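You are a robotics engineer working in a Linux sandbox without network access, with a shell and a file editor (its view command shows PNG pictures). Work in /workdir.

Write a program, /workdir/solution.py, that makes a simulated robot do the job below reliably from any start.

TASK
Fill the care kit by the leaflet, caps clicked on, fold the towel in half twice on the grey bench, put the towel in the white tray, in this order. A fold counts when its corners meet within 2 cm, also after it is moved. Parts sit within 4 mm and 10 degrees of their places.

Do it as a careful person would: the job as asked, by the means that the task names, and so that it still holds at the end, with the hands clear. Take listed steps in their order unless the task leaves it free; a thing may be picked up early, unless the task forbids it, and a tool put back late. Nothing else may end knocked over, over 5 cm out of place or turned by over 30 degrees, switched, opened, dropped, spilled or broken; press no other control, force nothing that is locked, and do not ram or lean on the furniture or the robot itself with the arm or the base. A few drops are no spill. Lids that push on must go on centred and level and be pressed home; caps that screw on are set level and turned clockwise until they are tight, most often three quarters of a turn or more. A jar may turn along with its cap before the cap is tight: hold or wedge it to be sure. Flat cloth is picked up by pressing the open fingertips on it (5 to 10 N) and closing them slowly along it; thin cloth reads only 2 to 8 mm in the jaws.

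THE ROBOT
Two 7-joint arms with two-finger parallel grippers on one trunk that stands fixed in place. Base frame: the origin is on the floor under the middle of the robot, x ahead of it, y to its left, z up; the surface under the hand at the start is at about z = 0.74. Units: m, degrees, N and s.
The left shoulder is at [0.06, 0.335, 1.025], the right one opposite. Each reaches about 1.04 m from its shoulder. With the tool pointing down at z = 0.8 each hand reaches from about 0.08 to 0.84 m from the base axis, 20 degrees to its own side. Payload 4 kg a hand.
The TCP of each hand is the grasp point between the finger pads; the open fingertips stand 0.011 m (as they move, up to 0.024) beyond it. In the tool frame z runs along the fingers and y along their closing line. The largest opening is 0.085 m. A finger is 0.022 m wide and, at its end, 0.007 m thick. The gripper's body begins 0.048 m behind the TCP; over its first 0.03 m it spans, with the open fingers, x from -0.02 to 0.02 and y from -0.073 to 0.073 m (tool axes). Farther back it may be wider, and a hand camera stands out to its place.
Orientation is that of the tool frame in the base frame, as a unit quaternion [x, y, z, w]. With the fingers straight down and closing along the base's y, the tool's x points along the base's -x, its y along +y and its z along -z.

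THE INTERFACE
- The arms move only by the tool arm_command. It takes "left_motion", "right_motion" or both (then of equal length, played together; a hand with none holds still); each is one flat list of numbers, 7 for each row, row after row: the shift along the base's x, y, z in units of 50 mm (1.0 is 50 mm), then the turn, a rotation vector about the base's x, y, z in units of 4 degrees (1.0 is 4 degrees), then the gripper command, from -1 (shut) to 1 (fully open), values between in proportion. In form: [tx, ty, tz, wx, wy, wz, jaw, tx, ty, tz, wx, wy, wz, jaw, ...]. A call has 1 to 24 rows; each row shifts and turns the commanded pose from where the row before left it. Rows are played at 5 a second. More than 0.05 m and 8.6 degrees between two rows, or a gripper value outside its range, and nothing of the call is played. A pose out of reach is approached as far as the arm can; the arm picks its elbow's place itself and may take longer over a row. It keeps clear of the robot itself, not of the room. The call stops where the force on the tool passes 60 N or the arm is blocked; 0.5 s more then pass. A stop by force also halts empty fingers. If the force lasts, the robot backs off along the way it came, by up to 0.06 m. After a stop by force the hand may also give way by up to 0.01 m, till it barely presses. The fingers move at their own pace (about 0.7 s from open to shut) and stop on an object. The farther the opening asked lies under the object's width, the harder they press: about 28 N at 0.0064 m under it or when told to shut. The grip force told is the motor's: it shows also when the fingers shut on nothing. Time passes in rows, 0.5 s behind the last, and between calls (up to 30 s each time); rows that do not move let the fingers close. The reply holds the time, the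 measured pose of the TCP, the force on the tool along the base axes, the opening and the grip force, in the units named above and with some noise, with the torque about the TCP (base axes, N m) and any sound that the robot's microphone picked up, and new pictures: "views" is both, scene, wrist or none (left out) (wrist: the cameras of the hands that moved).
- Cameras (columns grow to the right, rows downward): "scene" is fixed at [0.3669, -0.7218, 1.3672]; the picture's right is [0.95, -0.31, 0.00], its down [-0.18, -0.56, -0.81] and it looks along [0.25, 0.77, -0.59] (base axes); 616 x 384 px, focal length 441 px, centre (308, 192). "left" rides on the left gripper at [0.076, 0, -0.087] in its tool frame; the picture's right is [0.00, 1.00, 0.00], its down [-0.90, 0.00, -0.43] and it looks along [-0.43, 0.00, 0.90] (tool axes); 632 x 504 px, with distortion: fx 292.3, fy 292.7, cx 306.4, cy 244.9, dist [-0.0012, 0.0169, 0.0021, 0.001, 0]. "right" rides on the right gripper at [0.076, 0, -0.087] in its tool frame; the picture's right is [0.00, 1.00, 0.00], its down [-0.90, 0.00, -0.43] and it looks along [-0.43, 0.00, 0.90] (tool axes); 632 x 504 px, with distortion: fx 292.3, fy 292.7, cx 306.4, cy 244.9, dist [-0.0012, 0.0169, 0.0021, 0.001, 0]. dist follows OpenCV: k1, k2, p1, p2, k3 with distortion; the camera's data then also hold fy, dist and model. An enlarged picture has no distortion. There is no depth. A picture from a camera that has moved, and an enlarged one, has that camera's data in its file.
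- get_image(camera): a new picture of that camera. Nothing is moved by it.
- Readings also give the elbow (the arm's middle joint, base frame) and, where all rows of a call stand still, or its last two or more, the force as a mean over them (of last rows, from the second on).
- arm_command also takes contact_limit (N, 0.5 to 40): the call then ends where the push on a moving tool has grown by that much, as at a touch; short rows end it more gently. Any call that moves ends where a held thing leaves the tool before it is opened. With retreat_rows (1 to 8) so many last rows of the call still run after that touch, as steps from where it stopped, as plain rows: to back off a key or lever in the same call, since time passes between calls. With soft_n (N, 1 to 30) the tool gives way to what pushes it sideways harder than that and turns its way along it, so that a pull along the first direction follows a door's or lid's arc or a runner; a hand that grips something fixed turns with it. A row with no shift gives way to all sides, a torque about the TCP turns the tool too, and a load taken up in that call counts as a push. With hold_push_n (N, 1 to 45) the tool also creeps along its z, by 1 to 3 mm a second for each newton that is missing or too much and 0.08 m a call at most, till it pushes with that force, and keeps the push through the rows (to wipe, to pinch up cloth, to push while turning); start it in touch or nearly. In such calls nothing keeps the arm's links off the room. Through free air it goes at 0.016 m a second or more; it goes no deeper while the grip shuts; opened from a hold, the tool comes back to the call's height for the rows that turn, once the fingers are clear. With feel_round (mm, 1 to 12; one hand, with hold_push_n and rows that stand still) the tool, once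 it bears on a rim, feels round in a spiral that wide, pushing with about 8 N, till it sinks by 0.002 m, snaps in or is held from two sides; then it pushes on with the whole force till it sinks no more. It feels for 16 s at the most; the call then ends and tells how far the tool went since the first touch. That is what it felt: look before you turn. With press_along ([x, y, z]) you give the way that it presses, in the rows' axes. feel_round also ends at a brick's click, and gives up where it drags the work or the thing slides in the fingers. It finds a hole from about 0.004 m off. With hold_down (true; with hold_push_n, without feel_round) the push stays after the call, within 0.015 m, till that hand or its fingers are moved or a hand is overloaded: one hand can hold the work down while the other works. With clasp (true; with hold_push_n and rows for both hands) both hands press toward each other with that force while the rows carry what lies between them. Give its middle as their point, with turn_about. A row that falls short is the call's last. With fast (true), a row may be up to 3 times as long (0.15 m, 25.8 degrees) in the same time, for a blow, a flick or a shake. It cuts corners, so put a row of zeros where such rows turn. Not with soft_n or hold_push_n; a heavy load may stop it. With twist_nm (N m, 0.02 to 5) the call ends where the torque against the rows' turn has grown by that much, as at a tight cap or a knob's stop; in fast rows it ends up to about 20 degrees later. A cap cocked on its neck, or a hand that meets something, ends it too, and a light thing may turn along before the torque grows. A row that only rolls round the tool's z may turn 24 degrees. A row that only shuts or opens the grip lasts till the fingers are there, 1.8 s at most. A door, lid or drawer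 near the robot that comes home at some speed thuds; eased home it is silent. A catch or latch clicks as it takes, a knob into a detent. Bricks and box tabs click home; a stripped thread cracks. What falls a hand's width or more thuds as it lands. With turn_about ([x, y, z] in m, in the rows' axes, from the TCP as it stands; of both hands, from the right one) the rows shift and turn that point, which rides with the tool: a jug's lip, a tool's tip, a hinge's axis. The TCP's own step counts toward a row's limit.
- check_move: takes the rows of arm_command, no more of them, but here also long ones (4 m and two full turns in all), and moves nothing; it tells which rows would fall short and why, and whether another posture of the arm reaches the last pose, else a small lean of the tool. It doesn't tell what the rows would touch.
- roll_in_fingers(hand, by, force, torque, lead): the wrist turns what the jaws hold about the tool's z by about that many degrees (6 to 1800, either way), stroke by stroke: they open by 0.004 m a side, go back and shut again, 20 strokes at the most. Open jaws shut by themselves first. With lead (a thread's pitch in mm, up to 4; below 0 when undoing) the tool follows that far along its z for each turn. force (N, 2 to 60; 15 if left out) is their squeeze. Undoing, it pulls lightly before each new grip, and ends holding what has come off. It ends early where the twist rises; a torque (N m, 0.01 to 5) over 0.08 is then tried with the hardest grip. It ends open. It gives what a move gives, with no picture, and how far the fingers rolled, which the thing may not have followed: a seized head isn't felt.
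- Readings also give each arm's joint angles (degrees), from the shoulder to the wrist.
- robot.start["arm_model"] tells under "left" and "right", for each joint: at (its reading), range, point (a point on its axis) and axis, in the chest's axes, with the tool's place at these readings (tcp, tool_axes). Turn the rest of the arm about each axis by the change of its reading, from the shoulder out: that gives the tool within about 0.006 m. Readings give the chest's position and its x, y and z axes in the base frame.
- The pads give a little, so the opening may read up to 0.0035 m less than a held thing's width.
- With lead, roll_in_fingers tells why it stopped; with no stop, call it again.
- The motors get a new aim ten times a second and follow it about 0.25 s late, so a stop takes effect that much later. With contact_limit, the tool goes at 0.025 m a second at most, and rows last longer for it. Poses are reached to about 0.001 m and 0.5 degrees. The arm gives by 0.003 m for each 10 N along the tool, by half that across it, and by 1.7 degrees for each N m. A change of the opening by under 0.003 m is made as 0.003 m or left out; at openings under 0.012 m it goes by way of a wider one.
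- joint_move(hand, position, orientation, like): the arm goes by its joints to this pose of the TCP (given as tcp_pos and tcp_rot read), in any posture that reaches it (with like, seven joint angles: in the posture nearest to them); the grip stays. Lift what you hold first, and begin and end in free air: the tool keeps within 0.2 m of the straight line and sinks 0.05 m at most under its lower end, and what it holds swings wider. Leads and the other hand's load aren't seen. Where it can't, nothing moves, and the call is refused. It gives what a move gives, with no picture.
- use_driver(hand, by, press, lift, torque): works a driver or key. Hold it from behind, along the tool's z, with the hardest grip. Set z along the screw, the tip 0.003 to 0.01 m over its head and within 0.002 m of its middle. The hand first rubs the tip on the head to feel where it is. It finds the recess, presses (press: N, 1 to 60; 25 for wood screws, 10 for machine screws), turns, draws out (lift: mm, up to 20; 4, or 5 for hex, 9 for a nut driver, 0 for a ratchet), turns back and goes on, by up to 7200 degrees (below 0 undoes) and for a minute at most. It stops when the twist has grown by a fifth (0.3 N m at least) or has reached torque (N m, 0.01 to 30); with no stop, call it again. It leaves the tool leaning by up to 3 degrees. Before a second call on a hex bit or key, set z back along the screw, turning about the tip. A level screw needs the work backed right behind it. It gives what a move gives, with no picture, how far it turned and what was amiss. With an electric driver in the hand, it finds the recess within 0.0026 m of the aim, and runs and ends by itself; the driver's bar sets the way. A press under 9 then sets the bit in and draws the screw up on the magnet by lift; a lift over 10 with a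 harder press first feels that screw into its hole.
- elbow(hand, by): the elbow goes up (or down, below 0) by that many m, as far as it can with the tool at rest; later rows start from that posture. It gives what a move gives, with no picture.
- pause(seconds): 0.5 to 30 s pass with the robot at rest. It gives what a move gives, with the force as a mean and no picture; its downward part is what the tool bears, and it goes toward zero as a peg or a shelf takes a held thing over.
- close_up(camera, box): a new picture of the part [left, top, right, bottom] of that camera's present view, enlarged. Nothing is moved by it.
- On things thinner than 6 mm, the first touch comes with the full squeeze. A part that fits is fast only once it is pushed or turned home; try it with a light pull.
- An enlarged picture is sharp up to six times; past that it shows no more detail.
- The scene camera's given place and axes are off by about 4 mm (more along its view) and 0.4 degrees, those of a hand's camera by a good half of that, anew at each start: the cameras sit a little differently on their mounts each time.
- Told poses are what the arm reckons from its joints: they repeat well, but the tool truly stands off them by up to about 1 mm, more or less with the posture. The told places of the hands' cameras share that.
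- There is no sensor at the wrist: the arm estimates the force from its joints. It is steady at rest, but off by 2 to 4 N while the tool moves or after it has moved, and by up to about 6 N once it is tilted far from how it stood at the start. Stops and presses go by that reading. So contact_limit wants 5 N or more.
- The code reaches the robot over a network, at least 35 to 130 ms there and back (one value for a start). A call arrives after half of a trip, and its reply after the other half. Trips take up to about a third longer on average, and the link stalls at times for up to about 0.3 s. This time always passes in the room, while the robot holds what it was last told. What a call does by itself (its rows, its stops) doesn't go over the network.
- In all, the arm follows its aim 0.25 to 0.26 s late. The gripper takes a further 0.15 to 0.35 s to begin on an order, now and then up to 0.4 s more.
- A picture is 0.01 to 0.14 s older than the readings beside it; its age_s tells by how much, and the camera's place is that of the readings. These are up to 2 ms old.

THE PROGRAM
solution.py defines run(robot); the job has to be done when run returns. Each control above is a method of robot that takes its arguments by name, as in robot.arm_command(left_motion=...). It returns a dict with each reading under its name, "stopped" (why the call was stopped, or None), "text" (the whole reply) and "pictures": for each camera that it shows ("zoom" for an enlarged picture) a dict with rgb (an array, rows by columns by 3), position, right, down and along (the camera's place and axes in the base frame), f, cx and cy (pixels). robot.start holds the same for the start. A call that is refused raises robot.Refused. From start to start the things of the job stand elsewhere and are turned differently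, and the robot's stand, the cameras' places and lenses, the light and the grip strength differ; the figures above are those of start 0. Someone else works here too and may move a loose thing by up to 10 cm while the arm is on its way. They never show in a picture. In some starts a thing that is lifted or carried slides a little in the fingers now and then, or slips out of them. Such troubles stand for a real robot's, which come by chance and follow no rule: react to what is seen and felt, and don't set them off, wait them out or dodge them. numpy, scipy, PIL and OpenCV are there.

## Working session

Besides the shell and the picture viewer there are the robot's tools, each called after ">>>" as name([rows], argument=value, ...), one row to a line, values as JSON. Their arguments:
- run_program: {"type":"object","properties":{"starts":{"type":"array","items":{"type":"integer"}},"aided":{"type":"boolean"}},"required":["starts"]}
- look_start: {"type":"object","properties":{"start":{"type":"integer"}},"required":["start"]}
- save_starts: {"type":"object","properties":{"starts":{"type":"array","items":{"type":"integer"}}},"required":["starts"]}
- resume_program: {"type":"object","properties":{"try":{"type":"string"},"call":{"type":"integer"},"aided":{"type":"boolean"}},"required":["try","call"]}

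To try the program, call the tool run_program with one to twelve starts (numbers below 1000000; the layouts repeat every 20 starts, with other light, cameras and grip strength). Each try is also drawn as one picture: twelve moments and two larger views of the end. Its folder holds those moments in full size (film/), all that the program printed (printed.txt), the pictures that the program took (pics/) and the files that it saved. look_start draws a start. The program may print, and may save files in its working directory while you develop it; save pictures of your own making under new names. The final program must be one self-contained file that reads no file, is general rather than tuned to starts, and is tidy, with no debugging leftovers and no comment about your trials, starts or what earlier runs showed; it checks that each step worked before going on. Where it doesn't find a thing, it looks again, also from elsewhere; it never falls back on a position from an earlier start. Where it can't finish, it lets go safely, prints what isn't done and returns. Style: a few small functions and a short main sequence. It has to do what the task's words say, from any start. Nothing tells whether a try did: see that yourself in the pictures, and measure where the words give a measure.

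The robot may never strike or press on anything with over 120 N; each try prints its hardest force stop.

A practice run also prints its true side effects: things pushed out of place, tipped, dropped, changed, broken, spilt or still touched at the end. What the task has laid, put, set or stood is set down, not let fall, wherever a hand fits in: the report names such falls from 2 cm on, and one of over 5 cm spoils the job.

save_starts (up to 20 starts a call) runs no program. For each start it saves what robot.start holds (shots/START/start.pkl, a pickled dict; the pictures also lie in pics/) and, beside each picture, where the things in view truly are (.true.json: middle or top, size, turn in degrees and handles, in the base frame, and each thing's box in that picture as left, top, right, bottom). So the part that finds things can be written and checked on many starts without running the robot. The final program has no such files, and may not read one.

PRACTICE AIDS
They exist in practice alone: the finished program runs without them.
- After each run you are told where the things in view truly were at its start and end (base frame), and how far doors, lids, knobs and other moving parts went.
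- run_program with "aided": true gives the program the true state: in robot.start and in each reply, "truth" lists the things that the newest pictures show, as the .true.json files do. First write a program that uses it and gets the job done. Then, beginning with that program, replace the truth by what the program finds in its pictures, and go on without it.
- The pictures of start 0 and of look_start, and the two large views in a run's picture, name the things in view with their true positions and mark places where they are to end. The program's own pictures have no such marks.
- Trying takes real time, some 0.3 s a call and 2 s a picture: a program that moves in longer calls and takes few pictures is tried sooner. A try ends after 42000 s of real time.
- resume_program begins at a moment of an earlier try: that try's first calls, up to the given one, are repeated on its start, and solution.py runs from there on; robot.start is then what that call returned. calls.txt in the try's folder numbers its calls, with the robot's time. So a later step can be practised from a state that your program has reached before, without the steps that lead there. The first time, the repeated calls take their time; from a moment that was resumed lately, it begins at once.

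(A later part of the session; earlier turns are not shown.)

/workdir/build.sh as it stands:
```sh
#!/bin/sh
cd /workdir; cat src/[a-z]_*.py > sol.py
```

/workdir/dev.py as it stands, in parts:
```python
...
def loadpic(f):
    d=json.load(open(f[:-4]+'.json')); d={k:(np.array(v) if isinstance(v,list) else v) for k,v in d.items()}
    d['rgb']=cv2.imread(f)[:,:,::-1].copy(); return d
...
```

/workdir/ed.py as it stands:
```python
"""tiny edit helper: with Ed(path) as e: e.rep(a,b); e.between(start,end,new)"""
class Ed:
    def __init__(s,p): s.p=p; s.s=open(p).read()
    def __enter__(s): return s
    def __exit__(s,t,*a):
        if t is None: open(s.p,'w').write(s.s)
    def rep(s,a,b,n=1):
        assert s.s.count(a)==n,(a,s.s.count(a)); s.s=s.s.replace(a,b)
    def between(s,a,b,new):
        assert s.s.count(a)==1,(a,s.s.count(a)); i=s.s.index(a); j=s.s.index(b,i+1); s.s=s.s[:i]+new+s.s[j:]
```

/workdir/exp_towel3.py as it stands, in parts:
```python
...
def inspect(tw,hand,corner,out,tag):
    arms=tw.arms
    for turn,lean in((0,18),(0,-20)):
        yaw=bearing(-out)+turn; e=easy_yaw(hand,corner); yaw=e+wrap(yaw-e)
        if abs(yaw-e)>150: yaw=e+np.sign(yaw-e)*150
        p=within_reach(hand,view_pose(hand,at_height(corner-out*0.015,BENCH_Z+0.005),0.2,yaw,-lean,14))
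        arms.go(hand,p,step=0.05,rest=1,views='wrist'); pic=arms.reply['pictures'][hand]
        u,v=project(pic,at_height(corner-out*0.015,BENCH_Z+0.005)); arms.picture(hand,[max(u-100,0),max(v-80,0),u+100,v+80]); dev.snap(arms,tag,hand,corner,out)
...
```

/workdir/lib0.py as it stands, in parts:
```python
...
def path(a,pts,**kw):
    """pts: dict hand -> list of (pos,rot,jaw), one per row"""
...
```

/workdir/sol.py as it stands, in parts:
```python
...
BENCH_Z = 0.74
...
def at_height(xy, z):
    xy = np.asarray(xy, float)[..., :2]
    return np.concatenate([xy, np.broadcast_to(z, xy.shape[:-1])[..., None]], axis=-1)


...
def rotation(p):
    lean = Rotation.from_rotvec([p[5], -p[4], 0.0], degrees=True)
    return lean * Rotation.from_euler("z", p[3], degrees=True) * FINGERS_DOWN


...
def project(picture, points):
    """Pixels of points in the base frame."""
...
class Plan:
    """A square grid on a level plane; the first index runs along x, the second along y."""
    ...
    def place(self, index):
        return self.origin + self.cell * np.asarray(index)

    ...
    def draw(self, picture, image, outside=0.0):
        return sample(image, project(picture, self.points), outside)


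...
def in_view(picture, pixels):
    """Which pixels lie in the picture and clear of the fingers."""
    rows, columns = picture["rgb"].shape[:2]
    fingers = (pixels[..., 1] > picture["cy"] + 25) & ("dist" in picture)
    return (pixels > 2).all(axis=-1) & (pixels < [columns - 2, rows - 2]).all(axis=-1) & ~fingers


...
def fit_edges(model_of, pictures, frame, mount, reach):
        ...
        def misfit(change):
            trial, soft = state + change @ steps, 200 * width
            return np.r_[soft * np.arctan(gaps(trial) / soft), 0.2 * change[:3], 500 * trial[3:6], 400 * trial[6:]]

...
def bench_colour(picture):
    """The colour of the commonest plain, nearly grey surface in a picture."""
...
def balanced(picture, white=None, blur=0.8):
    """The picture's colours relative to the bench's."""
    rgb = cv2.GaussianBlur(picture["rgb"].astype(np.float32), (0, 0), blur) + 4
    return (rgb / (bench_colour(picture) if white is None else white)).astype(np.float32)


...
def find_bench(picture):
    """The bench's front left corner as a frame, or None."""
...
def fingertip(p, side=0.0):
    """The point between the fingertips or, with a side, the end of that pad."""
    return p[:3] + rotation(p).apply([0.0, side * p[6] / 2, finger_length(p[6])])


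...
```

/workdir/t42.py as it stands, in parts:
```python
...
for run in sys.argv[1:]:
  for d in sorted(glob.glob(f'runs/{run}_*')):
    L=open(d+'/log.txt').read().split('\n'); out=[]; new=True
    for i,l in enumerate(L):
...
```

View /workdir/viz/a.png

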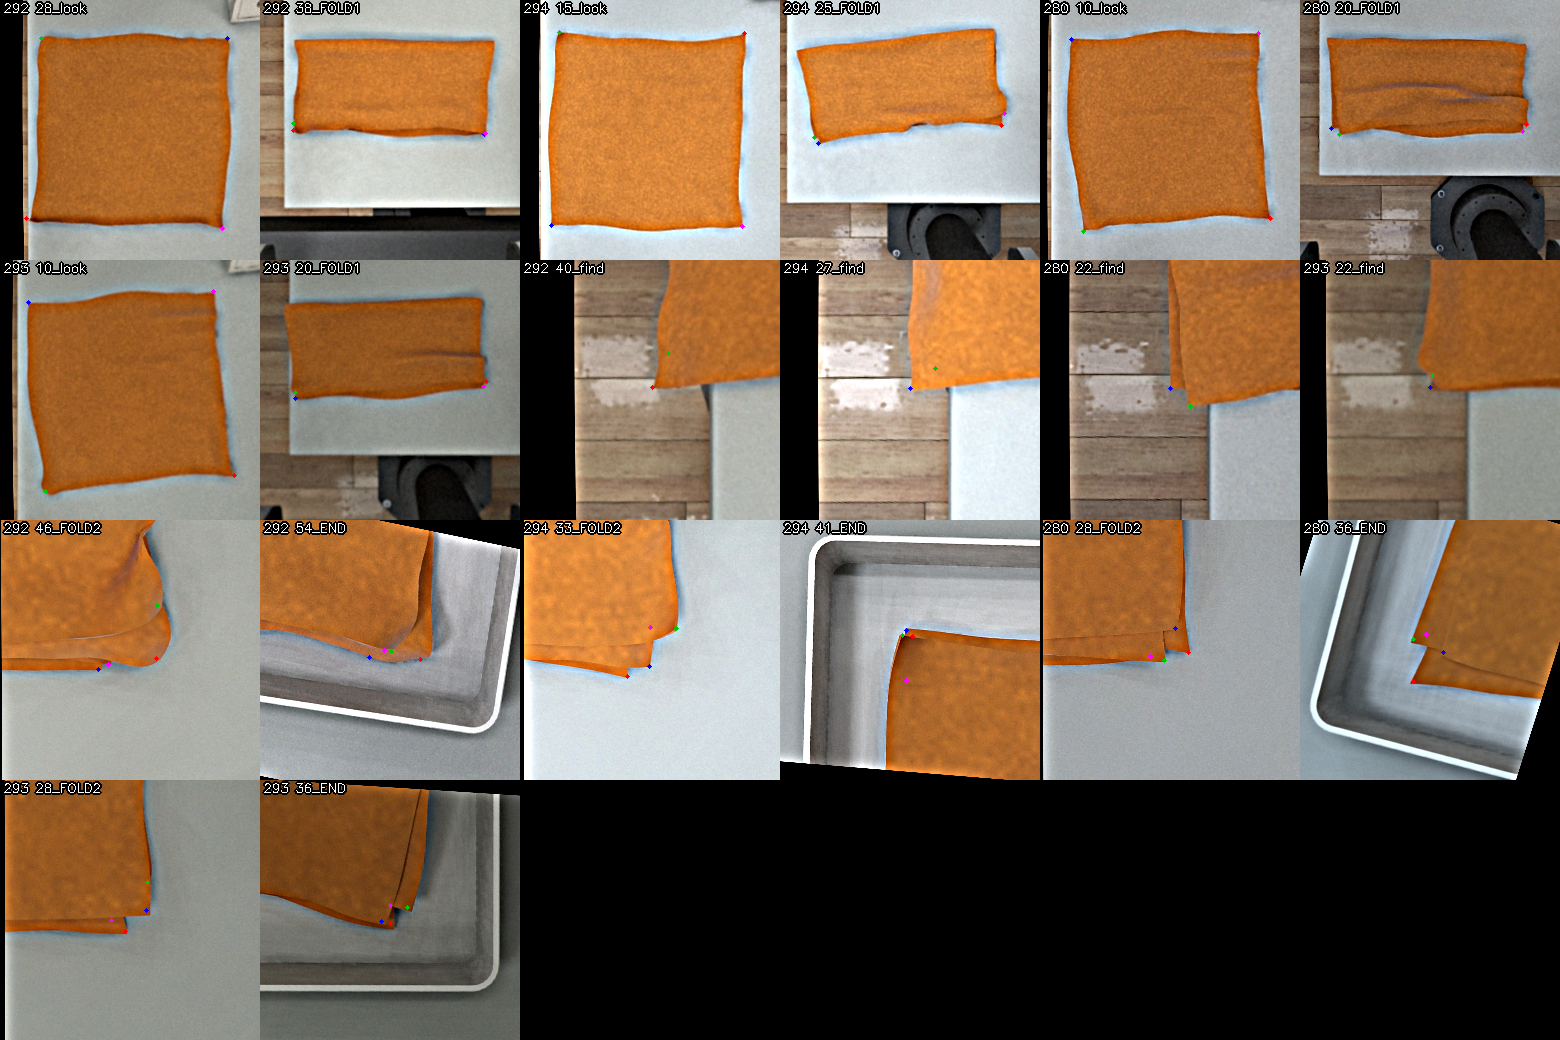

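```bash
cd /workdir; cat > t43.py <<'E'
"""right grips: width and the corner in the tool frame"""
import sys,glob,pickle,re,numpy as np
from sol import *
for run in sys.argv[1:]:
  for d in sorted(glob.glob(f'runs/{run}_*')):
    L=open(d+'/log.txt').read(); W=re.findall(r'\nrightgrip.* w([\d.]+)\n',L); E=re.findall(r'tip err (\[.*?\])\nrightgrip',L); out=[]
    for f,w,e in zip(sorted(glob.glob(d+'/snap_*_rightgrip.pkl')),W,E):
        s=pickle.load(open(f,'rb')); p=s['pose']['right']; c=s['corners']; k=np.linalg.norm(c-fingertip(p),axis=1).argmin()
        out.append(f"w{w} c{k} {(rotation(p).inv().apply(c[k]-fingertip(p))*1000).round().astype(int).tolist()} e{e}".replace(', ',','))
    if out: print(d[-3:],' | '.join(out))
E
python3 t43.py 059 060 061 062; python3 z2.py 6 260 062_294:rightgrip:scene 061_275,263:rightgrip:scene 060_254:rightgrip:scene
```

```text
220 w1.6 c3 [-29,0,-23] e[0,1,1] | w2.0 c0 [-25,0,-25] e[1,0,-1]
221 w1.6 c3 [-29,3,-22] e[0,1,1] | w1.6 c0 [-21,0,-26] e[-1,1,-1]
223 w1.7 c3 [-29,3,-22] e[0,1,1] | w1.7 c0 [-29,6,-21] e[-1,1,0]
225 w1.5 c3 [-27,-1,-20] e[0,-2,1] | w1.5 c0 [-26,-6,-24] e[0,-1,-2]
226 w1.5 c3 [-28,8,-20] e[-5,-2,2] | w1.5 c0 [-27,0,-21] e[-1,-1,1]
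227 w2.1 c3 [-28,0,-22] e[-2,0,1] | w2.1 c0 [-29,-3,-23] e[-2,1,0]
228 w1.6 c3 [-30,-1,-21] e[1,0,3] | w1.6 c0 [-30,2,-23] e[0,1,0]
229 w2.4 c3 [-24,-1,-27] e[0,0,-2]
230 w1.5 c3 [-27,-2,-22] e[1,0,2] | w1.5 c0 [-27,-8,-25] e[2,1,-4]
231 w1.7 c3 [-27,2,-21] e[1,0,0] | w1.7 c0 [-30,-6,-23] e[1,1,-1]
235 w1.6 c3 [-25,10,-20] e[-3,-3,3] | w1.6 c0 [-29,1,-19] e[2,-2,2]
236 w1.6 c3 [-27,-1,-22] e[1,0,-1] | w1.6 c0 [-28,-5,-22] e[2,-1,0]
240 w1.6 c3 [-28,0,-22] e[0,-1,1] | w1.6 c0 [-29,2,-22] e[0,-1,1]
241 w1.7 c3 [-28,3,-25] e[-2,1,-1] | w1.7 c0 [-27,0,-22] e[-1,1,0]
242 w1.5 c3 [-26,0,-22] e[-2,-2,0] | w1.5 c0 [-26,-8,-24] e[0,-2,-2]
243 w1.6 c0 [-17,-1,-46] e[-3,11,-23] | w1.9 c0 [-26,0,-26] e[-1,1,0] | w1.9 c0 [-27,0,-23] e[0,1,0]
245 w1.7 c3 [-25,1,-23] e[-2,0,-1] | w1.7 c0 [-25,-1,-34] e[-3,4,-10]
247 w1.6 c3 [-28,0,-24] e[1,1,0] | w1.6 c0 [-29,-6,-23] e[1,0,1]
248 w1.4 c3 [-29,1,-23] e[0,1,1] | w1.4 c0 [-26,1,-32] e[-2,5,-8]
249 w1.8 c3 [-28,0,-21] e[2,-1,0] | w1.8 c0 [-30,-11,-19] e[3,-2,0]
252 w1.5 c3 [-27,2,-21] e[0,-1,-1] | w1.5 c0 [-25,-2,-21] e[0,-2,0]
253 w1.6 c0 [-27,-9,-22] e[1,-1,-1] | w2.1 c3 [-28,-1,-22] e[1,0,1]
254 w3.0 c3 [-27,2,-21] e[-3,-2,1] | w1.9 c3 [-24,9,-23] e[-1,-2,0] | w1.9 c0 [-25,-3,-26] e[0,3,-5]
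260 w2.2 c3 [-28,0,-21] e[-1,-1,1] | w2.2 c0 [-27,-7,-21] e[0,-2,1]
261 w1.5 c3 [-28,4,-23] e[-2,0,0] | w1.5 c0 [-29,-5,-23] e[-1,-1,0]
263 w1.6 c3 [-27,1,-21] e[-1,-2,1] | w1.6 c0 [-27,2,-22] e[-2,-1,0] | w1.6 c0 [-25,0,-23] e[-3,-1,-1] | w3.2 c3 [-24,2,-29] e[-3,0,-3] | w2.0 c3 [-24,2,-20] e[-2,-2,1]
266 w1.5 c3 [-25,8,-20] e[-1,-2,2] | w2.1 c0 [-28,1,-19] e[0,-2,1]
270 w1.5 c3 [-27,0,-22] e[2,1,-1] | w1.5 c0 [-31,-8,-26] e[2,0,-3]
271 w1.7 c3 [-27,2,-21] e[-1,-1,1] | w1.7 c0 [-29,0,-23] e[0,0,1]
275 w2.4 c3 [-25,10,-25] e[-4,0,0] | w1.6 c0 [-29,-9,-21] e[0,0,-1] | w1.9 c3 [-25,8,-23] e[-3,1,0] | w1.9 c0 [-26,-6,-21] e[0,0,0]
277 w1.5 c3 [-29,0,-21] e[1,0,1] | w1.5 c0 [-28,0,-20] e[1,0,0]
278 w1.6 c3 [-25,4,-21] e[1,-1,-1] | w1.6 c0 [-28,-8,-21] e[2,-3,0]
279 w1.7 c3 [-28,1,-21] e[-1,-1,1] | w1.7 c0 [-25,-9,-21] e[-1,-1,0]
280 w1.6 c3 [-25,0,-24] e[-1,1,1] | w1.6 c0 [-27,2,-25] e[1,1,0]
282 w1.6 c3 [-25,-1,-21] e[0,1,1] | w1.6 c0 [-24,-9,-25] e[2,1,-1]
285 w1.6 c3 [-24,2,-23] e[0,0,0] | w1.6 c0 [-25,5,-23] e[1,1,0]
288 w1.5 c3 [-22,-2,-21] e[0,0,1] | w1.5 c0 [-28,-7,-23] e[2,-1,0]
289 w1.5 c3 [-25,0,-21] e[0,-2,1] | w2.0 c0 [-28,-4,-23] e[1,-1,-1]
291 w1.5 c3 [-23,2,-22] e[-1,-1,1] | w1.5 c0 [-24,-2,-24] e[-2,1,-1]
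292 w1.6 c2 [-26,1,-22] e[3,-1,2] | w1.6 c2 [-27,-9,-18] e[4,-2,3] | w1.6 c3 [-29,-3,-20] e[4,-1,4]
293 w1.5 c3 [-22,-1,-21] e[0,-2,-1] | w2.0 c0 [-25,1,-19] e[-1,-2,-2]
294 w2.5 c3 [-22,12,-41] e[-21,6,-1] | w1.7 c0 [-25,-3,-20] e[0,1,0] | w1.7 c3 [-27,2,-25] e[-2,-1,2]
18
```

View /workdir/viz/a.png

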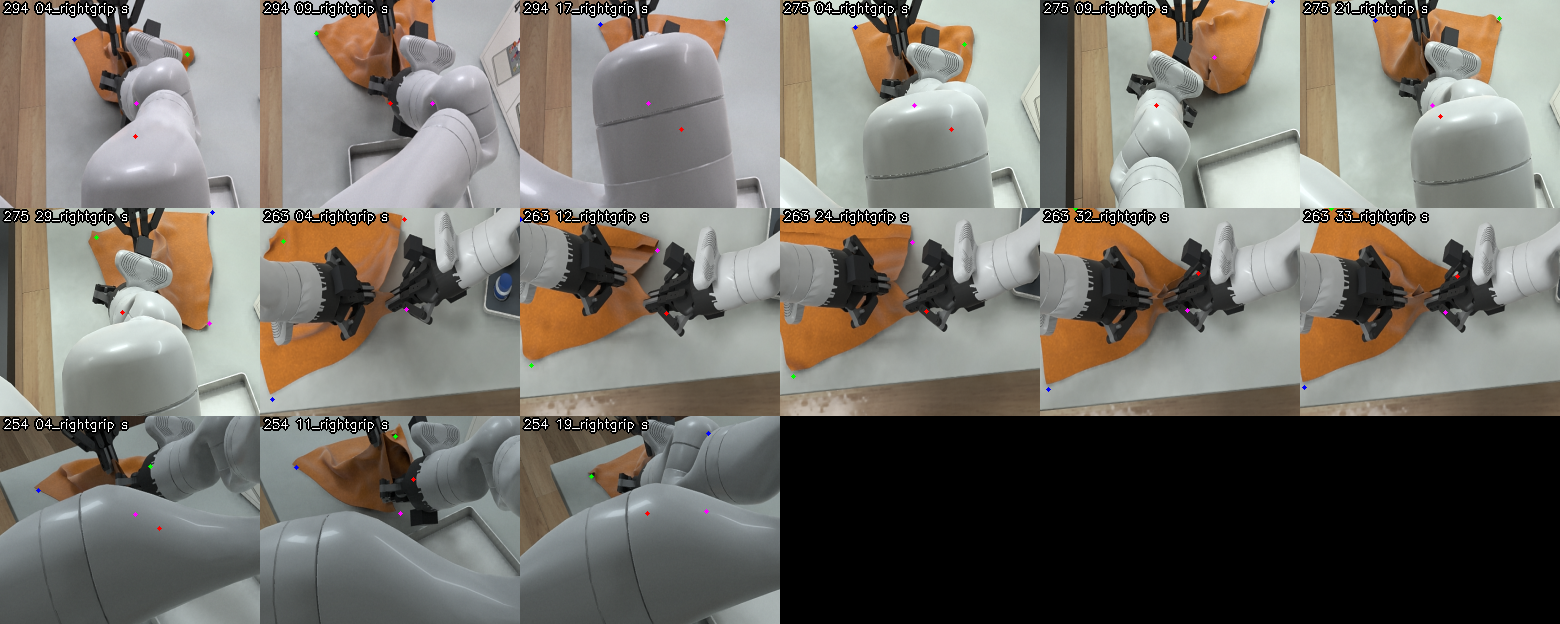

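```bash
cd /workdir; python3 - <<'E'
import json
for l in open('runs/062_start281/joints.jsonl'):
    d=json.loads(l)
    if 180<d['t']<222: print(round(d['t'],1),d['opt'],d['right']['p'],d['right']['f'],d['right']['w'],str(d['stop'])[:90],d['text'][1:] )
E
sed -n 20,100p runs/062_start281/log.txt | cut -c1-150 | grep -v "tray\|route\|found"
```

```text
180.9 {'views': 'wrist', 'contact_limit': 10} [0.5628, -0.4857, 0.7765] [0.1, 0.3, 2.9] 0.0335 None ['left_tcp_pos: [0.5415, 0.0435, 1.0807]']
182.8 {} [0.5627, -0.4865, 0.7769] [-0.3, 1.1, 3.0] 0.0194 None ['left_tcp_pos: [0.5415, 0.0434, 1.0807]']
186.6 {'views': 'wrist'} [0.5328, -0.3059, 0.8471] [0.3, -0.6, 1.6] 0.0194 None ['left_tcp_pos: [0.5415, 0.0435, 1.0806]']
187.6 {} [0.5325, -0.3037, 0.8471] [1.2, -1.2, 1.7] 0.0194 None ['left_tcp_pos: [0.5415, 0.0434, 1.0808]']
190.1 {'contact_limit': 7} [0.533, -0.3043, 0.8216] [1.2, -1.2, -0.6] 0.0194 stopped in row 10 (right hand): the force on the tool changed by as much as was asked; the ['left_tcp_pos: [0.5414, 0.0435, 1.0808]']
207.7 {'hold_push_n': 8, 'feel_round': 4, 'press_along': [0.0, 0.0, -1.0]} [0.5333, -0.3043, 0.8121] [0.8, -4.0, 10.5] 0.0191 None ['left_tcp_pos: [0.5413, 0.0435, 1.0808]']
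209.4 {'contact_limit': 15} [0.5342, -0.3037, 0.8067] [-2.4, -2.4, 20.2] 0.0191 None ['left_tcp_pos: [0.5411, 0.0436, 1.081]']
211.4 {} [0.5338, -0.3037, 0.8071] [0.1, -0.2, 0.8] 0.0346 None ['left_tcp_pos: [0.5415, 0.0434, 1.0807]']
213.0 {'views': 'wrist'} [0.5314, -0.3024, 0.8725] [1.7, 1.1, -2.0] 0.0346 None ['left_tcp_pos: [0.5415, 0.0434, 1.0806]']
214.7 {} [0.532, -0.3045, 0.8723] [0.5, -1.0, 0.9] 0.0 None ['left_tcp_pos: [0.5415, 0.0434, 1.0807]']
215.7 {} [0.5327, -0.3041, 0.8419] [0.7, -0.3, 2.9] 0.0 None ['left_tcp_pos: [0.5415, 0.0434, 1.0807]']
218.6 {'contact_limit': 30} [0.5357, -0.3035, 0.8313] [-1.0, 0.3, 3.1] 0.0 stopped in row 12 (right hand): the force on the tool changed by as much as was asked; the ['left_tcp_pos: [0.5414, 0.0434, 1.0808]']
221.1 {'contact_limit': 40} [0.5369, -0.3033, 0.8314] [0.5, 0.1, 6.5] 0.0 stopped in row 10 (right hand): the force on the tool changed by as much as was asked; the ['left_tcp_pos: [0.5414, 0.0435, 1.0808]']
  true tilt 1
  above 0.0001
  see mist bottle 0.62 0.9
blower
  grip [0.0117, 207.2111, 0.0]
  see blower 0.67 0.97
  see blower 0.64 1.0
!! stopped in row 5 (right hand): the held thing left the tool; the commanded pose is now the measured one {'right': [0.533, -0.249, 0.824, 207.211, 0
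  MOVED black dust blower [0.487, -0.357, 0.793] [0.485, -0.372, 0.79] 9.0 11.0 0 t 58.4 tcp [0.4923, -0.3471, 0.8276]
survey [0.535, -0.3724, 360.5211] [ 0.6 -1.  -0.8 -4.   5.4 -2.8] 0.97
blower
  grip [0.0119, 206.9564, 0.0]
  see blower 0.67 0.97
  see blower 0.63 1.0
  see blower 0.42 1.0
  aim [[-0.0, -0.9, -0.2], [0.0, 0.0, 0.0]]
  true tilt 0
  above -0.0001
  see blower 0.4 1.0
dropper
  grip [0.012, 206.9694, 0.0]
  see dropper 0.53 0.83
  see dropper 0.52 1.0
  see dropper 0.49 0.93
  aim [[-0.0, -0.2, -0.4], [0.0, 0.0, 0.0]]
  true tilt 1
  above -0.0001
  see dropper 0.65 0.81
swab tube
  grip [0.0118, 228.085, 0.0]
  see swab tube 0.46 0.96
  see swab tube 0.55 1.0
  see swab tube 0.47 0.98
  aim [[0.0, -0.8, 0.0], [0.0, 0.0, 0.0]]
  true tilt 1
  above -0.0005
  see swab tube 0.59 0.8
brush
  grip [0.0066, 233.9139, 0.0]
  see brush 0.55 0.38
  see brush 0.5 0.65
  see brush 0.33 0.28
  aim [[0.0, -1.6, 0.0], [0.0, 0.0, 0.0]]
  true tilt 2
  above -0.0004
  see brush 0.34 0.31
grease pot
  grip [0.0081, 124.6442, 0.0]
  see grease pot 0.32 0.81
  see grease pot 0.41 0.96
  see grease pot 0.44 0.97
  aim [[0.0, 0.8, -1.6], [0.0, 0.0, 0.0]]
  true tilt 1
  above -0.0003
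  see grease pot 0.66 0.62
```

```bash
cd /workdir; python3 - <<'E'
import sys; sys.path.insert(0,'.')
from sol import *; import dev,glob
F=sorted(glob.glob('runs/062_start284/pics/*_left.png'))[-7:]; T=[]
for f in F:
    p=dev.loadpic(f); g=find_bench(p); print(f[-12:],p['position'].round(3),g,bench_colour(p))
    im=p['rgb'][:,:,::-1].copy()
    if g is not None: cv2.circle(im,tuple(project(p,at_height(g,0.74)).astype(int)),5,(0,0,255),2)
    T.append(cv2.resize(im,(400,320)))
T.append(T[0]*0)
cv2.imwrite('viz/a.png',np.vstack([np.hstack(T[:4]),np.hstack(T[4:])]))
E
```

```text
143_left.png [0.42  0.279 1.26 ] None [144.2838  157.16437 159.0399 ]
144_left.png [0.35  0.248 1.26 ] None [140.22702 152.19724 154.44281]
145_left.png [0.45  0.499 1.26 ] [0.3   0.372 0.   ] [127.43698 138.7378  140.21564]
147_left.png [0.44  0.346 0.998] [0.304 0.36  0.   ] [148.01373 161.51315 163.77045]
148_left.png [0.394 0.272 0.999] [0.304 0.36  0.   ] [137.22487 149.20949 151.97374]
149_left.png [0.441 0.287 0.998] [0.3  0.36 0.  ] [135.39711 147.7058  149.83043]
150_left.png [0.449 0.099 1.26 ] None [146.49495 159.08406 161.00772]
```

View /workdir/viz/a.png

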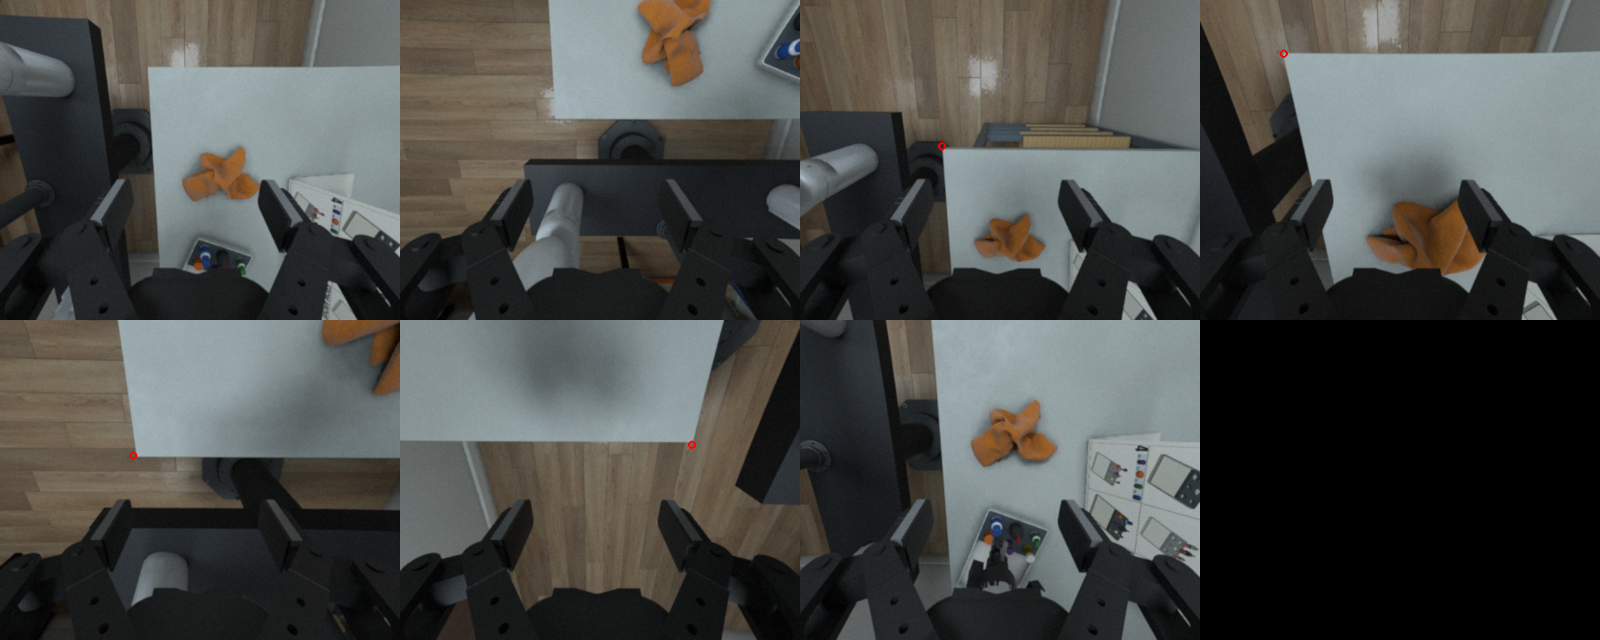

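```bash
cd /workdir; cat > t44.py <<'E'
import sys; sys.path.insert(0,'.')
from sol import *; import dev,glob
def strength(picture):
    plan = Plan((0.4, 0.3), 0.45, 0.004, BENCH_Z)
    pale = np.clip((plan.draw(picture, balanced(picture)[..., 2].copy()) - 0.55) / 0.25, 0, 1)
    clear = ndimage.minimum_filter(in_view(picture, project(picture, plan.points)), 7)
    front, left = [clear * sign * ndimage.gaussian_filter(pale, 1.0, order=order) for sign, order in ((1, (1, 0)), (-1, (0, 1)))]
    a,b=ndimage.uniform_filter1d(front, 31, axis=1, origin=15), ndimage.uniform_filter1d(left, 31, axis=0, origin=-15)
    s = np.minimum(a,b); k=np.unravel_index(s.argmax(), s.shape)
    return plan.place(k).round(3),s.max().round(3),a[k].round(2),b[k].round(2),pale
T=[]
for f in sorted(glob.glob('runs/062_start284/pics/*_left.png'))[-7:][:3]:
    r=strength(dev.loadpic(f)); print(r[:4]); T.append(r[4][::-1,::-1]*255)
cv2.imwrite('viz/a.png',cv2.resize(np.hstack(T),None,fx=2,fy=2))
for d in sorted(glob.glob('runs/06*')):
    for f in sorted(glob.glob(d+'/pics/*_left.png')):
        p=dev.loadpic(f)
        if abs(p['position'][2]-1.26)<0.01: print(d[-3:],strength(p)[1],end='; '); break
E
python3 t44.py
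```

```text
(array([0.296, 0.364]), np.float64(0.1), np.float64(0.21), np.float64(0.1))
(array([0.3 , 0.36]), np.float64(0.078), np.float64(0.16), np.float64(0.08))
(array([0.3  , 0.372]), np.float64(0.178), np.float64(0.18), np.float64(0.27))
240 0.165; 241 0.144; 242 0.168; 243 0.215; 245 0.262; 247 0.331; 248 0.261; 249 0.171; 252 0.25; 253 0.164; 254 0.107; 260 0.196; 261 0.179; 263 0.187; 266 0.212; 270 0.346; 271 0.277; 275 0.247; 277 0.16; 278 0.287; 279 0.154; 280 0.193; 282 0.239; 284 0.1; 285 0.24; 288 0.242; 289 0.15; 291 0.347; 292 0.233; 293 0.204; 294 0.078; 295 0.238; [ WARN:0@0.350] global loadsave.cpp:1063 imwrite_ Unsupported depth image for selected encoder is fallbacked to CV_8U.
```

View /workdir/viz/a.png

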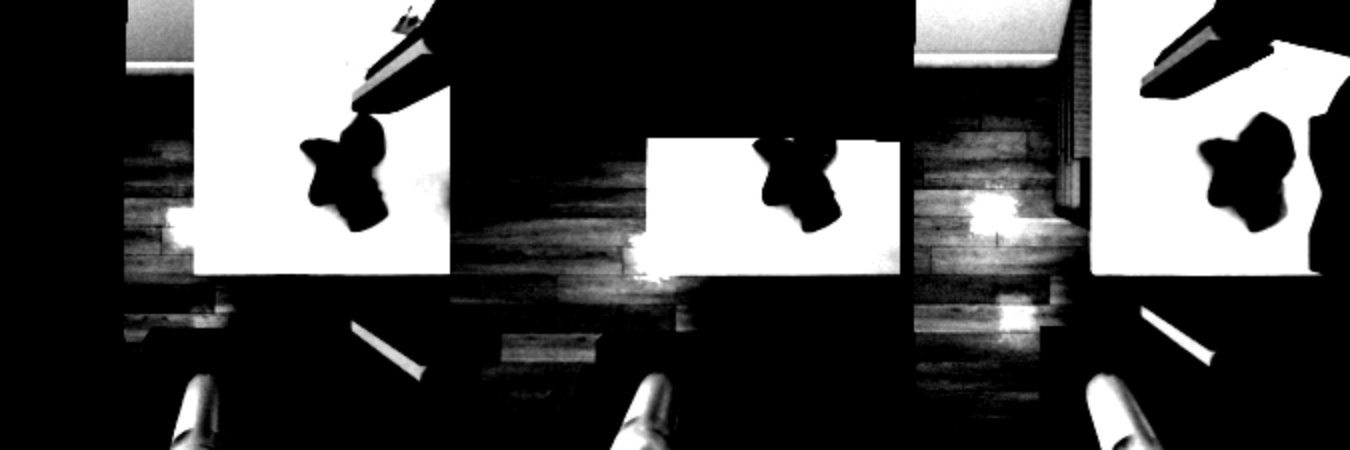

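```bash
cd /workdir; python3 - <<'E'
from ed import Ed
with Ed('src/c_towel.py') as e:
    e.rep("""    pale = np.clip((plan.draw(picture, balanced(picture)[..., 2].copy()) - 0.55) / 0.25, 0, 1)
""","""    red, _, blue = np.moveaxis(plan.draw(picture, balanced(picture), 1e-3), -1, 0)
    grey = np.clip((blue - 0.45) / 0.25, 0, 1) * np.clip((1.15 - red / blue) / 0.1, 0, 1)
""")
    e.rep("ndimage.gaussian_filter(pale, 1.0","ndimage.gaussian_filter(grey, 1.0")
E
./build.sh; cat > t44.py <<'E'
import sys; sys.path.insert(0,'.')
import sol,inspect; from sol import *; import dev,glob
src=inspect.getsource(sol.find_bench).replace("return np.r_[","return strength.max(),np.r_[").replace("> 0.1","> 0.0"); exec(src)
for d in sorted(glob.glob('runs/06*')+glob.glob('runs/059*')):
    F=sorted(glob.glob(d+'/pics/*_left.png')); bx,by=dev.BENCH[int(d[-3:])%20]; k0=None; out=[]
    for k,f in enumerate(F):
        p=dev.loadpic(f)
        if k0 is None and abs(p['position'][2]-1.26)<0.01: k0=k
        if k0 is not None:
            s,c=find_bench(p); out.append(f"{s:.2f}({(c[0]-bx+0.396)*1000:.0f},{(c[1]-by-0.6425)*1000:.0f})")
            if k>=k0+3: break
    if out: print(d[-3:],*out)
E
python3 t44.py
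```

```text
220 0.36(0,6) 0.36(0,6) 0.36(0,2) 0.35(-4,2)
221 0.33(-4,7) 0.34(0,3) 0.35(0,3) 0.36(0,-1)
223 0.36(0,2) 0.35(0,2) 0.36(-4,2) 0.35(-4,6)
225 0.35(-6,10) 0.35(-2,6) 0.36(2,2) 0.36(-2,-2)
226 0.35(-4,3) 0.35(-4,3) 0.36(-4,-1) 0.35(-8,3)
227 0.32(-2,8) 0.36(2,-0) 0.35(-2,-0) 0.36(-2,-0)
228 0.35(-6,-2) 0.35(-2,2) 0.35(-2,2) 0.36(2,2)
229 0.35(0,2) 0.35(0,2) 0.36(-4,-2) 0.36(-4,2)
230 0.34(2,4) 0.35(6,-0) 0.35(-2,-4) 0.35(-2,4)
231 0.35(-6,-0) 0.35(-2,-0) 0.35(-2,4) 0.35(-2,4)
235 0.35(-4,2) 0.35(-4,6) 0.36(0,2) 0.36(0,-2)
236 0.36(0,2) 0.35(0,2) 0.36(0,-2) 0.36(0,2)
240 0.35(0,-2) 0.34(0,2) 0.36(0,-2) 0.36(0,-2)
241 0.35(-4,3) 0.34(-4,3) 0.36(-4,3) 0.35(-4,3)
242 0.35(-6,-2) 0.35(-2,2) 0.35(-6,2) 0.36(2,2)
243 0.36(0,2) 0.35(0,2) 0.36(0,2) 0.36(0,2)
245 0.35(-6,2) 0.35(-2,2) 0.36(-2,2) 0.36(2,2)
247 0.34(-6,8) 0.36(-2,4) 0.35(-2,4) 0.36(-2,-0)
248 0.35(-2,6) 0.36(-2,6) 0.35(-2,2) 0.35(-6,2)
249 0.35(-4,-2) 0.35(0,2) 0.36(0,2) 0.36(4,2)
252 0.35(-6,2) 0.35(-2,2) 0.35(-6,2) 0.36(-2,2)
253 0.34(-2,6) 0.34(-2,6) 0.35(-2,2) 0.35(-2,-2)
254 0.33(2,3) 0.35(-2,3) 0.36(-2,-1) 0.35(-2,3)
260 0.36(-4,2) 0.35(-8,6) 0.35(-4,6) 0.35(-4,2)
261 0.34(0,7) 0.35(0,3) 0.36(0,-1) 0.36(-4,-1)
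263 0.36(-4,2) 0.35(-4,2) 0.36(-4,2) 0.35(-4,2)
266 0.36(0,-5) 0.35(0,-1) 0.36(-4,-1) 0.36(-4,-1)
270 0.35(-6,4) 0.34(-2,4) 0.36(2,-0) 0.36(2,-0)
271 0.34(-6,4) 0.32(-2,4) 0.36(-2,-0) 0.35(-6,-0)
275 0.36(-4,2) 0.35(-4,2) 0.36(0,2) 0.36(0,2)
277 0.35(-8,6) 0.34(-8,6) 0.35(-4,6) 0.35(-4,2)
278 0.36(0,3) 0.35(0,3) 0.36(0,-1) 0.36(-4,-1)
279 0.35(0,3) 0.35(0,-1) 0.36(-4,-1) 0.36(0,3)
280 0.35(0,6) 0.34(4,2) 0.36(0,-2) 0.36(-4,2)
282 0.35(-6,6) 0.35(-6,6) 0.35(-2,6) 0.36(2,2)
284 0.29(2,7) 0.31(-2,-1) 0.18(-2,15) 0.36(2,3)
285 0.34(-6,2) 0.35(-2,2) 0.36(-2,2) 0.35(-2,2)
288 0.35(-10,2) 0.36(-6,2) 0.36(-2,6) 0.35(-2,2)
289 0.35(0,6) 0.35(0,6) 0.35(0,2) 0.36(-4,-2)
291 0.35(2,8) 0.36(2,4) 0.36(2,-0) 0.36(-2,-0)
292 0.33(-6,2) 0.34(-6,2) 0.36(-2,2) 0.36(-2,2)
293 0.35(-6,2) 0.36(-2,2) 0.36(-2,2) 0.35(-2,2)
294 0.30(-2,7) 0.34(2,3) 0.18(-6,15) 0.35(-2,7)
295 0.36(0,-2) 0.33(0,-2) 0.35(-4,-2) 0.36(0,2)
```

```bash
cd /workdir; cat > t45.py <<'E'
"""right grips: width, corner and the left fingertips in the right tool frame"""
import sys,glob,pickle,re,numpy as np
from sol import *
rows=[]
for run in sys.argv[1:]:
  for d in sorted(glob.glob(f'runs/{run}_*')):
    L=open(d+'/log.txt').read(); W=re.findall(r'\nrightgrip.* w([\d.]+)\n',L)
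    for f,w in zip(sorted(glob.glob(d+'/snap_*_rightgrip.pkl')),W):
        s=pickle.load(open(f,'rb')); p=s['pose']['right']; c=s['corners']; k=np.linalg.norm(c-fingertip(p),axis=1).argmin(); R=rotation(p)
        t=lambda q:(R.inv().apply(q-fingertip(p))*1000).round().astype(int).tolist()
        rows.append((t(fingertip(s['pose']['left']))[1],d[-3:],w,k,t(c[k])[1],t(fingertip(s['pose']['left'])),R.apply([0,1,0]).round(2).tolist()))
for r in sorted(rows)[:32]+sorted(rows)[-3:]: print(*r[1:])
E
python3 t45.py 059 060 061 062; grep -l "left the tool" runs/*/log.txt | while read f; do echo $f $(grep -B8 "left the tool" $f | grep -v "^ \|^!!\|^--\|survey" | tail -1 | cut -c1-20); done; python3 -c "
import pickle; s=pickle.load(open('shots/0/start.pkl','rb')); print([j['range'] for j in s['arm_model']['right']['joints']] if 'joints' in s['arm_model']['right'] else s['arm_model']['right'])"
```

```text
263 3.2 3 2 [54, -33, -19] [0.92, -0.21, -0.35]
263 2.0 3 2 [57, -29, -5] [0.92, -0.21, -0.35]
229 2.4 3 -1 [59, -28, -15] [0.92, -0.17, -0.35]
294 1.7 3 2 [56, -28, -8] [0.92, -0.17, -0.35]
235 1.6 3 10 [53, -25, -15] [0.91, -0.21, -0.35]
294 2.5 3 12 [36, -25, -27] [0.93, -0.13, -0.35]
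230 1.5 3 -2 [58, -24, -9] [0.93, -0.14, -0.35]
275 1.9 3 8 [60, -24, -29] [0.93, -0.14, -0.35]
254 3.0 3 2 [36, -23, -3] [0.94, -0.02, -0.35]
292 1.6 3 -3 [57, -19, -8] [0.85, -0.34, -0.4]
288 1.5 3 -2 [47, -18, -2] [0.94, -0.02, -0.35]
253 2.1 3 -1 [60, -16, -10] [0.91, -0.23, -0.35]
254 1.9 3 9 [74, -16, -19] [0.94, -0.03, -0.35]
275 2.4 3 10 [41, -15, -12] [0.93, -0.11, -0.35]
225 1.5 3 -1 [60, -14, -7] [0.94, 0.02, -0.35]
245 1.7 3 1 [46, -14, 0] [0.93, -0.08, -0.35]
291 1.5 3 2 [50, -14, -4] [0.91, -0.22, -0.35]
294 1.7 0 -3 [74, -13, 1] [0.94, -0.03, -0.35]
227 2.1 3 0 [59, -12, -7] [0.93, -0.11, -0.35]
236 1.6 3 -1 [46, -11, -5] [0.94, -0.04, -0.35]
263 1.6 3 1 [47, -10, -5] [0.94, -0.04, -0.35]
278 1.6 3 4 [48, -10, -4] [0.94, 0.03, -0.35]
226 1.5 3 8 [40, -9, -6] [0.94, 0.04, -0.35]
221 1.6 3 3 [58, -8, 0] [0.94, -0.04, -0.35]
228 1.6 3 -1 [46, -8, 1] [0.91, -0.22, -0.35]
270 1.5 3 0 [48, -8, -3] [0.94, 0.02, -0.35]
240 1.6 3 0 [47, -7, -3] [0.94, -0.01, -0.35]
266 1.5 3 8 [45, -7, 3] [0.94, -0.05, -0.35]
271 1.7 3 2 [46, -7, -3] [0.93, -0.11, -0.35]
279 1.7 3 1 [47, -7, -4] [0.92, -0.2, -0.35]
221 1.6 0 0 [20, -6, 13] [0.76, -0.36, -0.54]
248 1.4 3 1 [47, -6, -3] [0.93, -0.08, -0.35]
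275 1.9 0 -6 [57, 21, 10] [0.91, -0.22, -0.35]
242 1.5 0 -8 [53, 24, 7] [0.9, -0.27, -0.35]
220 2.0 0 0 [37, 29, 6] [0.89, -0.31, -0.35]
runs/014_start30/log.txt blower
runs/015_start36/log.txt grease pot
runs/016_start30/log.txt blower
runs/019_start18/log.txt shut t94.4 rea
runs/019_start2/log.txt lifted t61.7 rea
runs/028_start8/log.txt down t115.2 re
runs/034_start10/log.txt lifted t198.6 re
runs/034_start18/log.txt lifted t133.4 re
runs/034_start8/log.txt lifted t121.6 re
runs/040_start1/log.txt shut t158.8 re
runs/040_start10/log.txt shut t50.1 rea
runs/040_start2/log.txt shut t80.7 rea
runs/040_start5/log.txt shut t193.5 re
runs/040_start6/log.txt shut t115.4 re
runs/041_start1/log.txt SPOILT stopped in ro
runs/041_start19/log.txt down t145.2 re
runs/041_start5/log.txt lifted t23.5 rea
runs/041_start6/log.txt lifted t112.1 re
runs/042_start1/log.txt SPOILT stopped in ro
runs/042_start6/log.txt SPOILT stopped in ro
runs/044_start5/log.txt SPOILT stopped in ro
runs/045_start45/log.txt
runs/047_start66/log.txt SPOILT stopped in ro
runs/047_start73/log.txt SPOILT stopped in ro
runs/047_start79/log.txt SPOILT stopped in ro
runs/047_start87/log.txt SPOILT stopped in ro
runs/048_start101/log.txt mist bottle
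runs/048_start108/log.txt lifted t279.9 re
runs/048_start111/log.txt find t357.3 re
runs/048_start115/log.txt grease pot
runs/048_start119/log.txt find t346.9 re
runs/049_start127/log.txt find t168.6 re
runs/049_start128/log.txt freed t261.8 re
runs/050_start143/log.txt grease pot
runs/050_start146/log.txt orange lid
runs/050_start147/log.txt orange lid
runs/052_start172/log.txt mist bottle
runs/053_start189/log.txt find t156.7 re
runs/059_start223/log.txt Beginning anew: stop
runs/059_start236/log.txt grease pot
runs/060_start244/log.txt orange lid
runs/061_start267/log.txt blower
runs/061_start276/log.txt brush
runs/062_start281/log.txt blower
{'at': [-38.15, 39.31, -67.91, 82.76, 36.38, 81.92, 150.03], 'range': [[-175.0, 175.0], [-126.0, 126.0], [-175.0, 175.0], [2.0, 145.0], [-175.0, 175.0], [-117.0, 117.0], [-175.0, 175.0]], 'point': [[0.06, -0.33, -0.1284], [0.0567, -0.3342, 0.0], [0.1575, -0.4216, 0.1628], [0.2602, -0.4992, 0.3293], [0.4369, -0.3912, 0.3041], [0.5276, -0.3386, 0.2894], [0.5278, -0.3384, 0.122]], 'axis': [[0.0, 0.0, 1.0], [0.6177, 0.7864, 0.0], [-0.4982, 0.3913, -0.7738], [-0.3315, 0.7386, 0.587], [-0.8576, -0.4952, 0.1388], [-0.5001, 0.8659, -0.0005], [-0.0018, -0.0005, 1.0]], 'slides': [False, False, False, False, False, False, False], 'tcp': [0.5281, -0.3383, -0.0201], 'tool_axes': [[-1.0, -0.0007, -0.0018], [-0.0007, 1.0, 0.0005], [0.0018, 0.0005, -1.0]]}
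```

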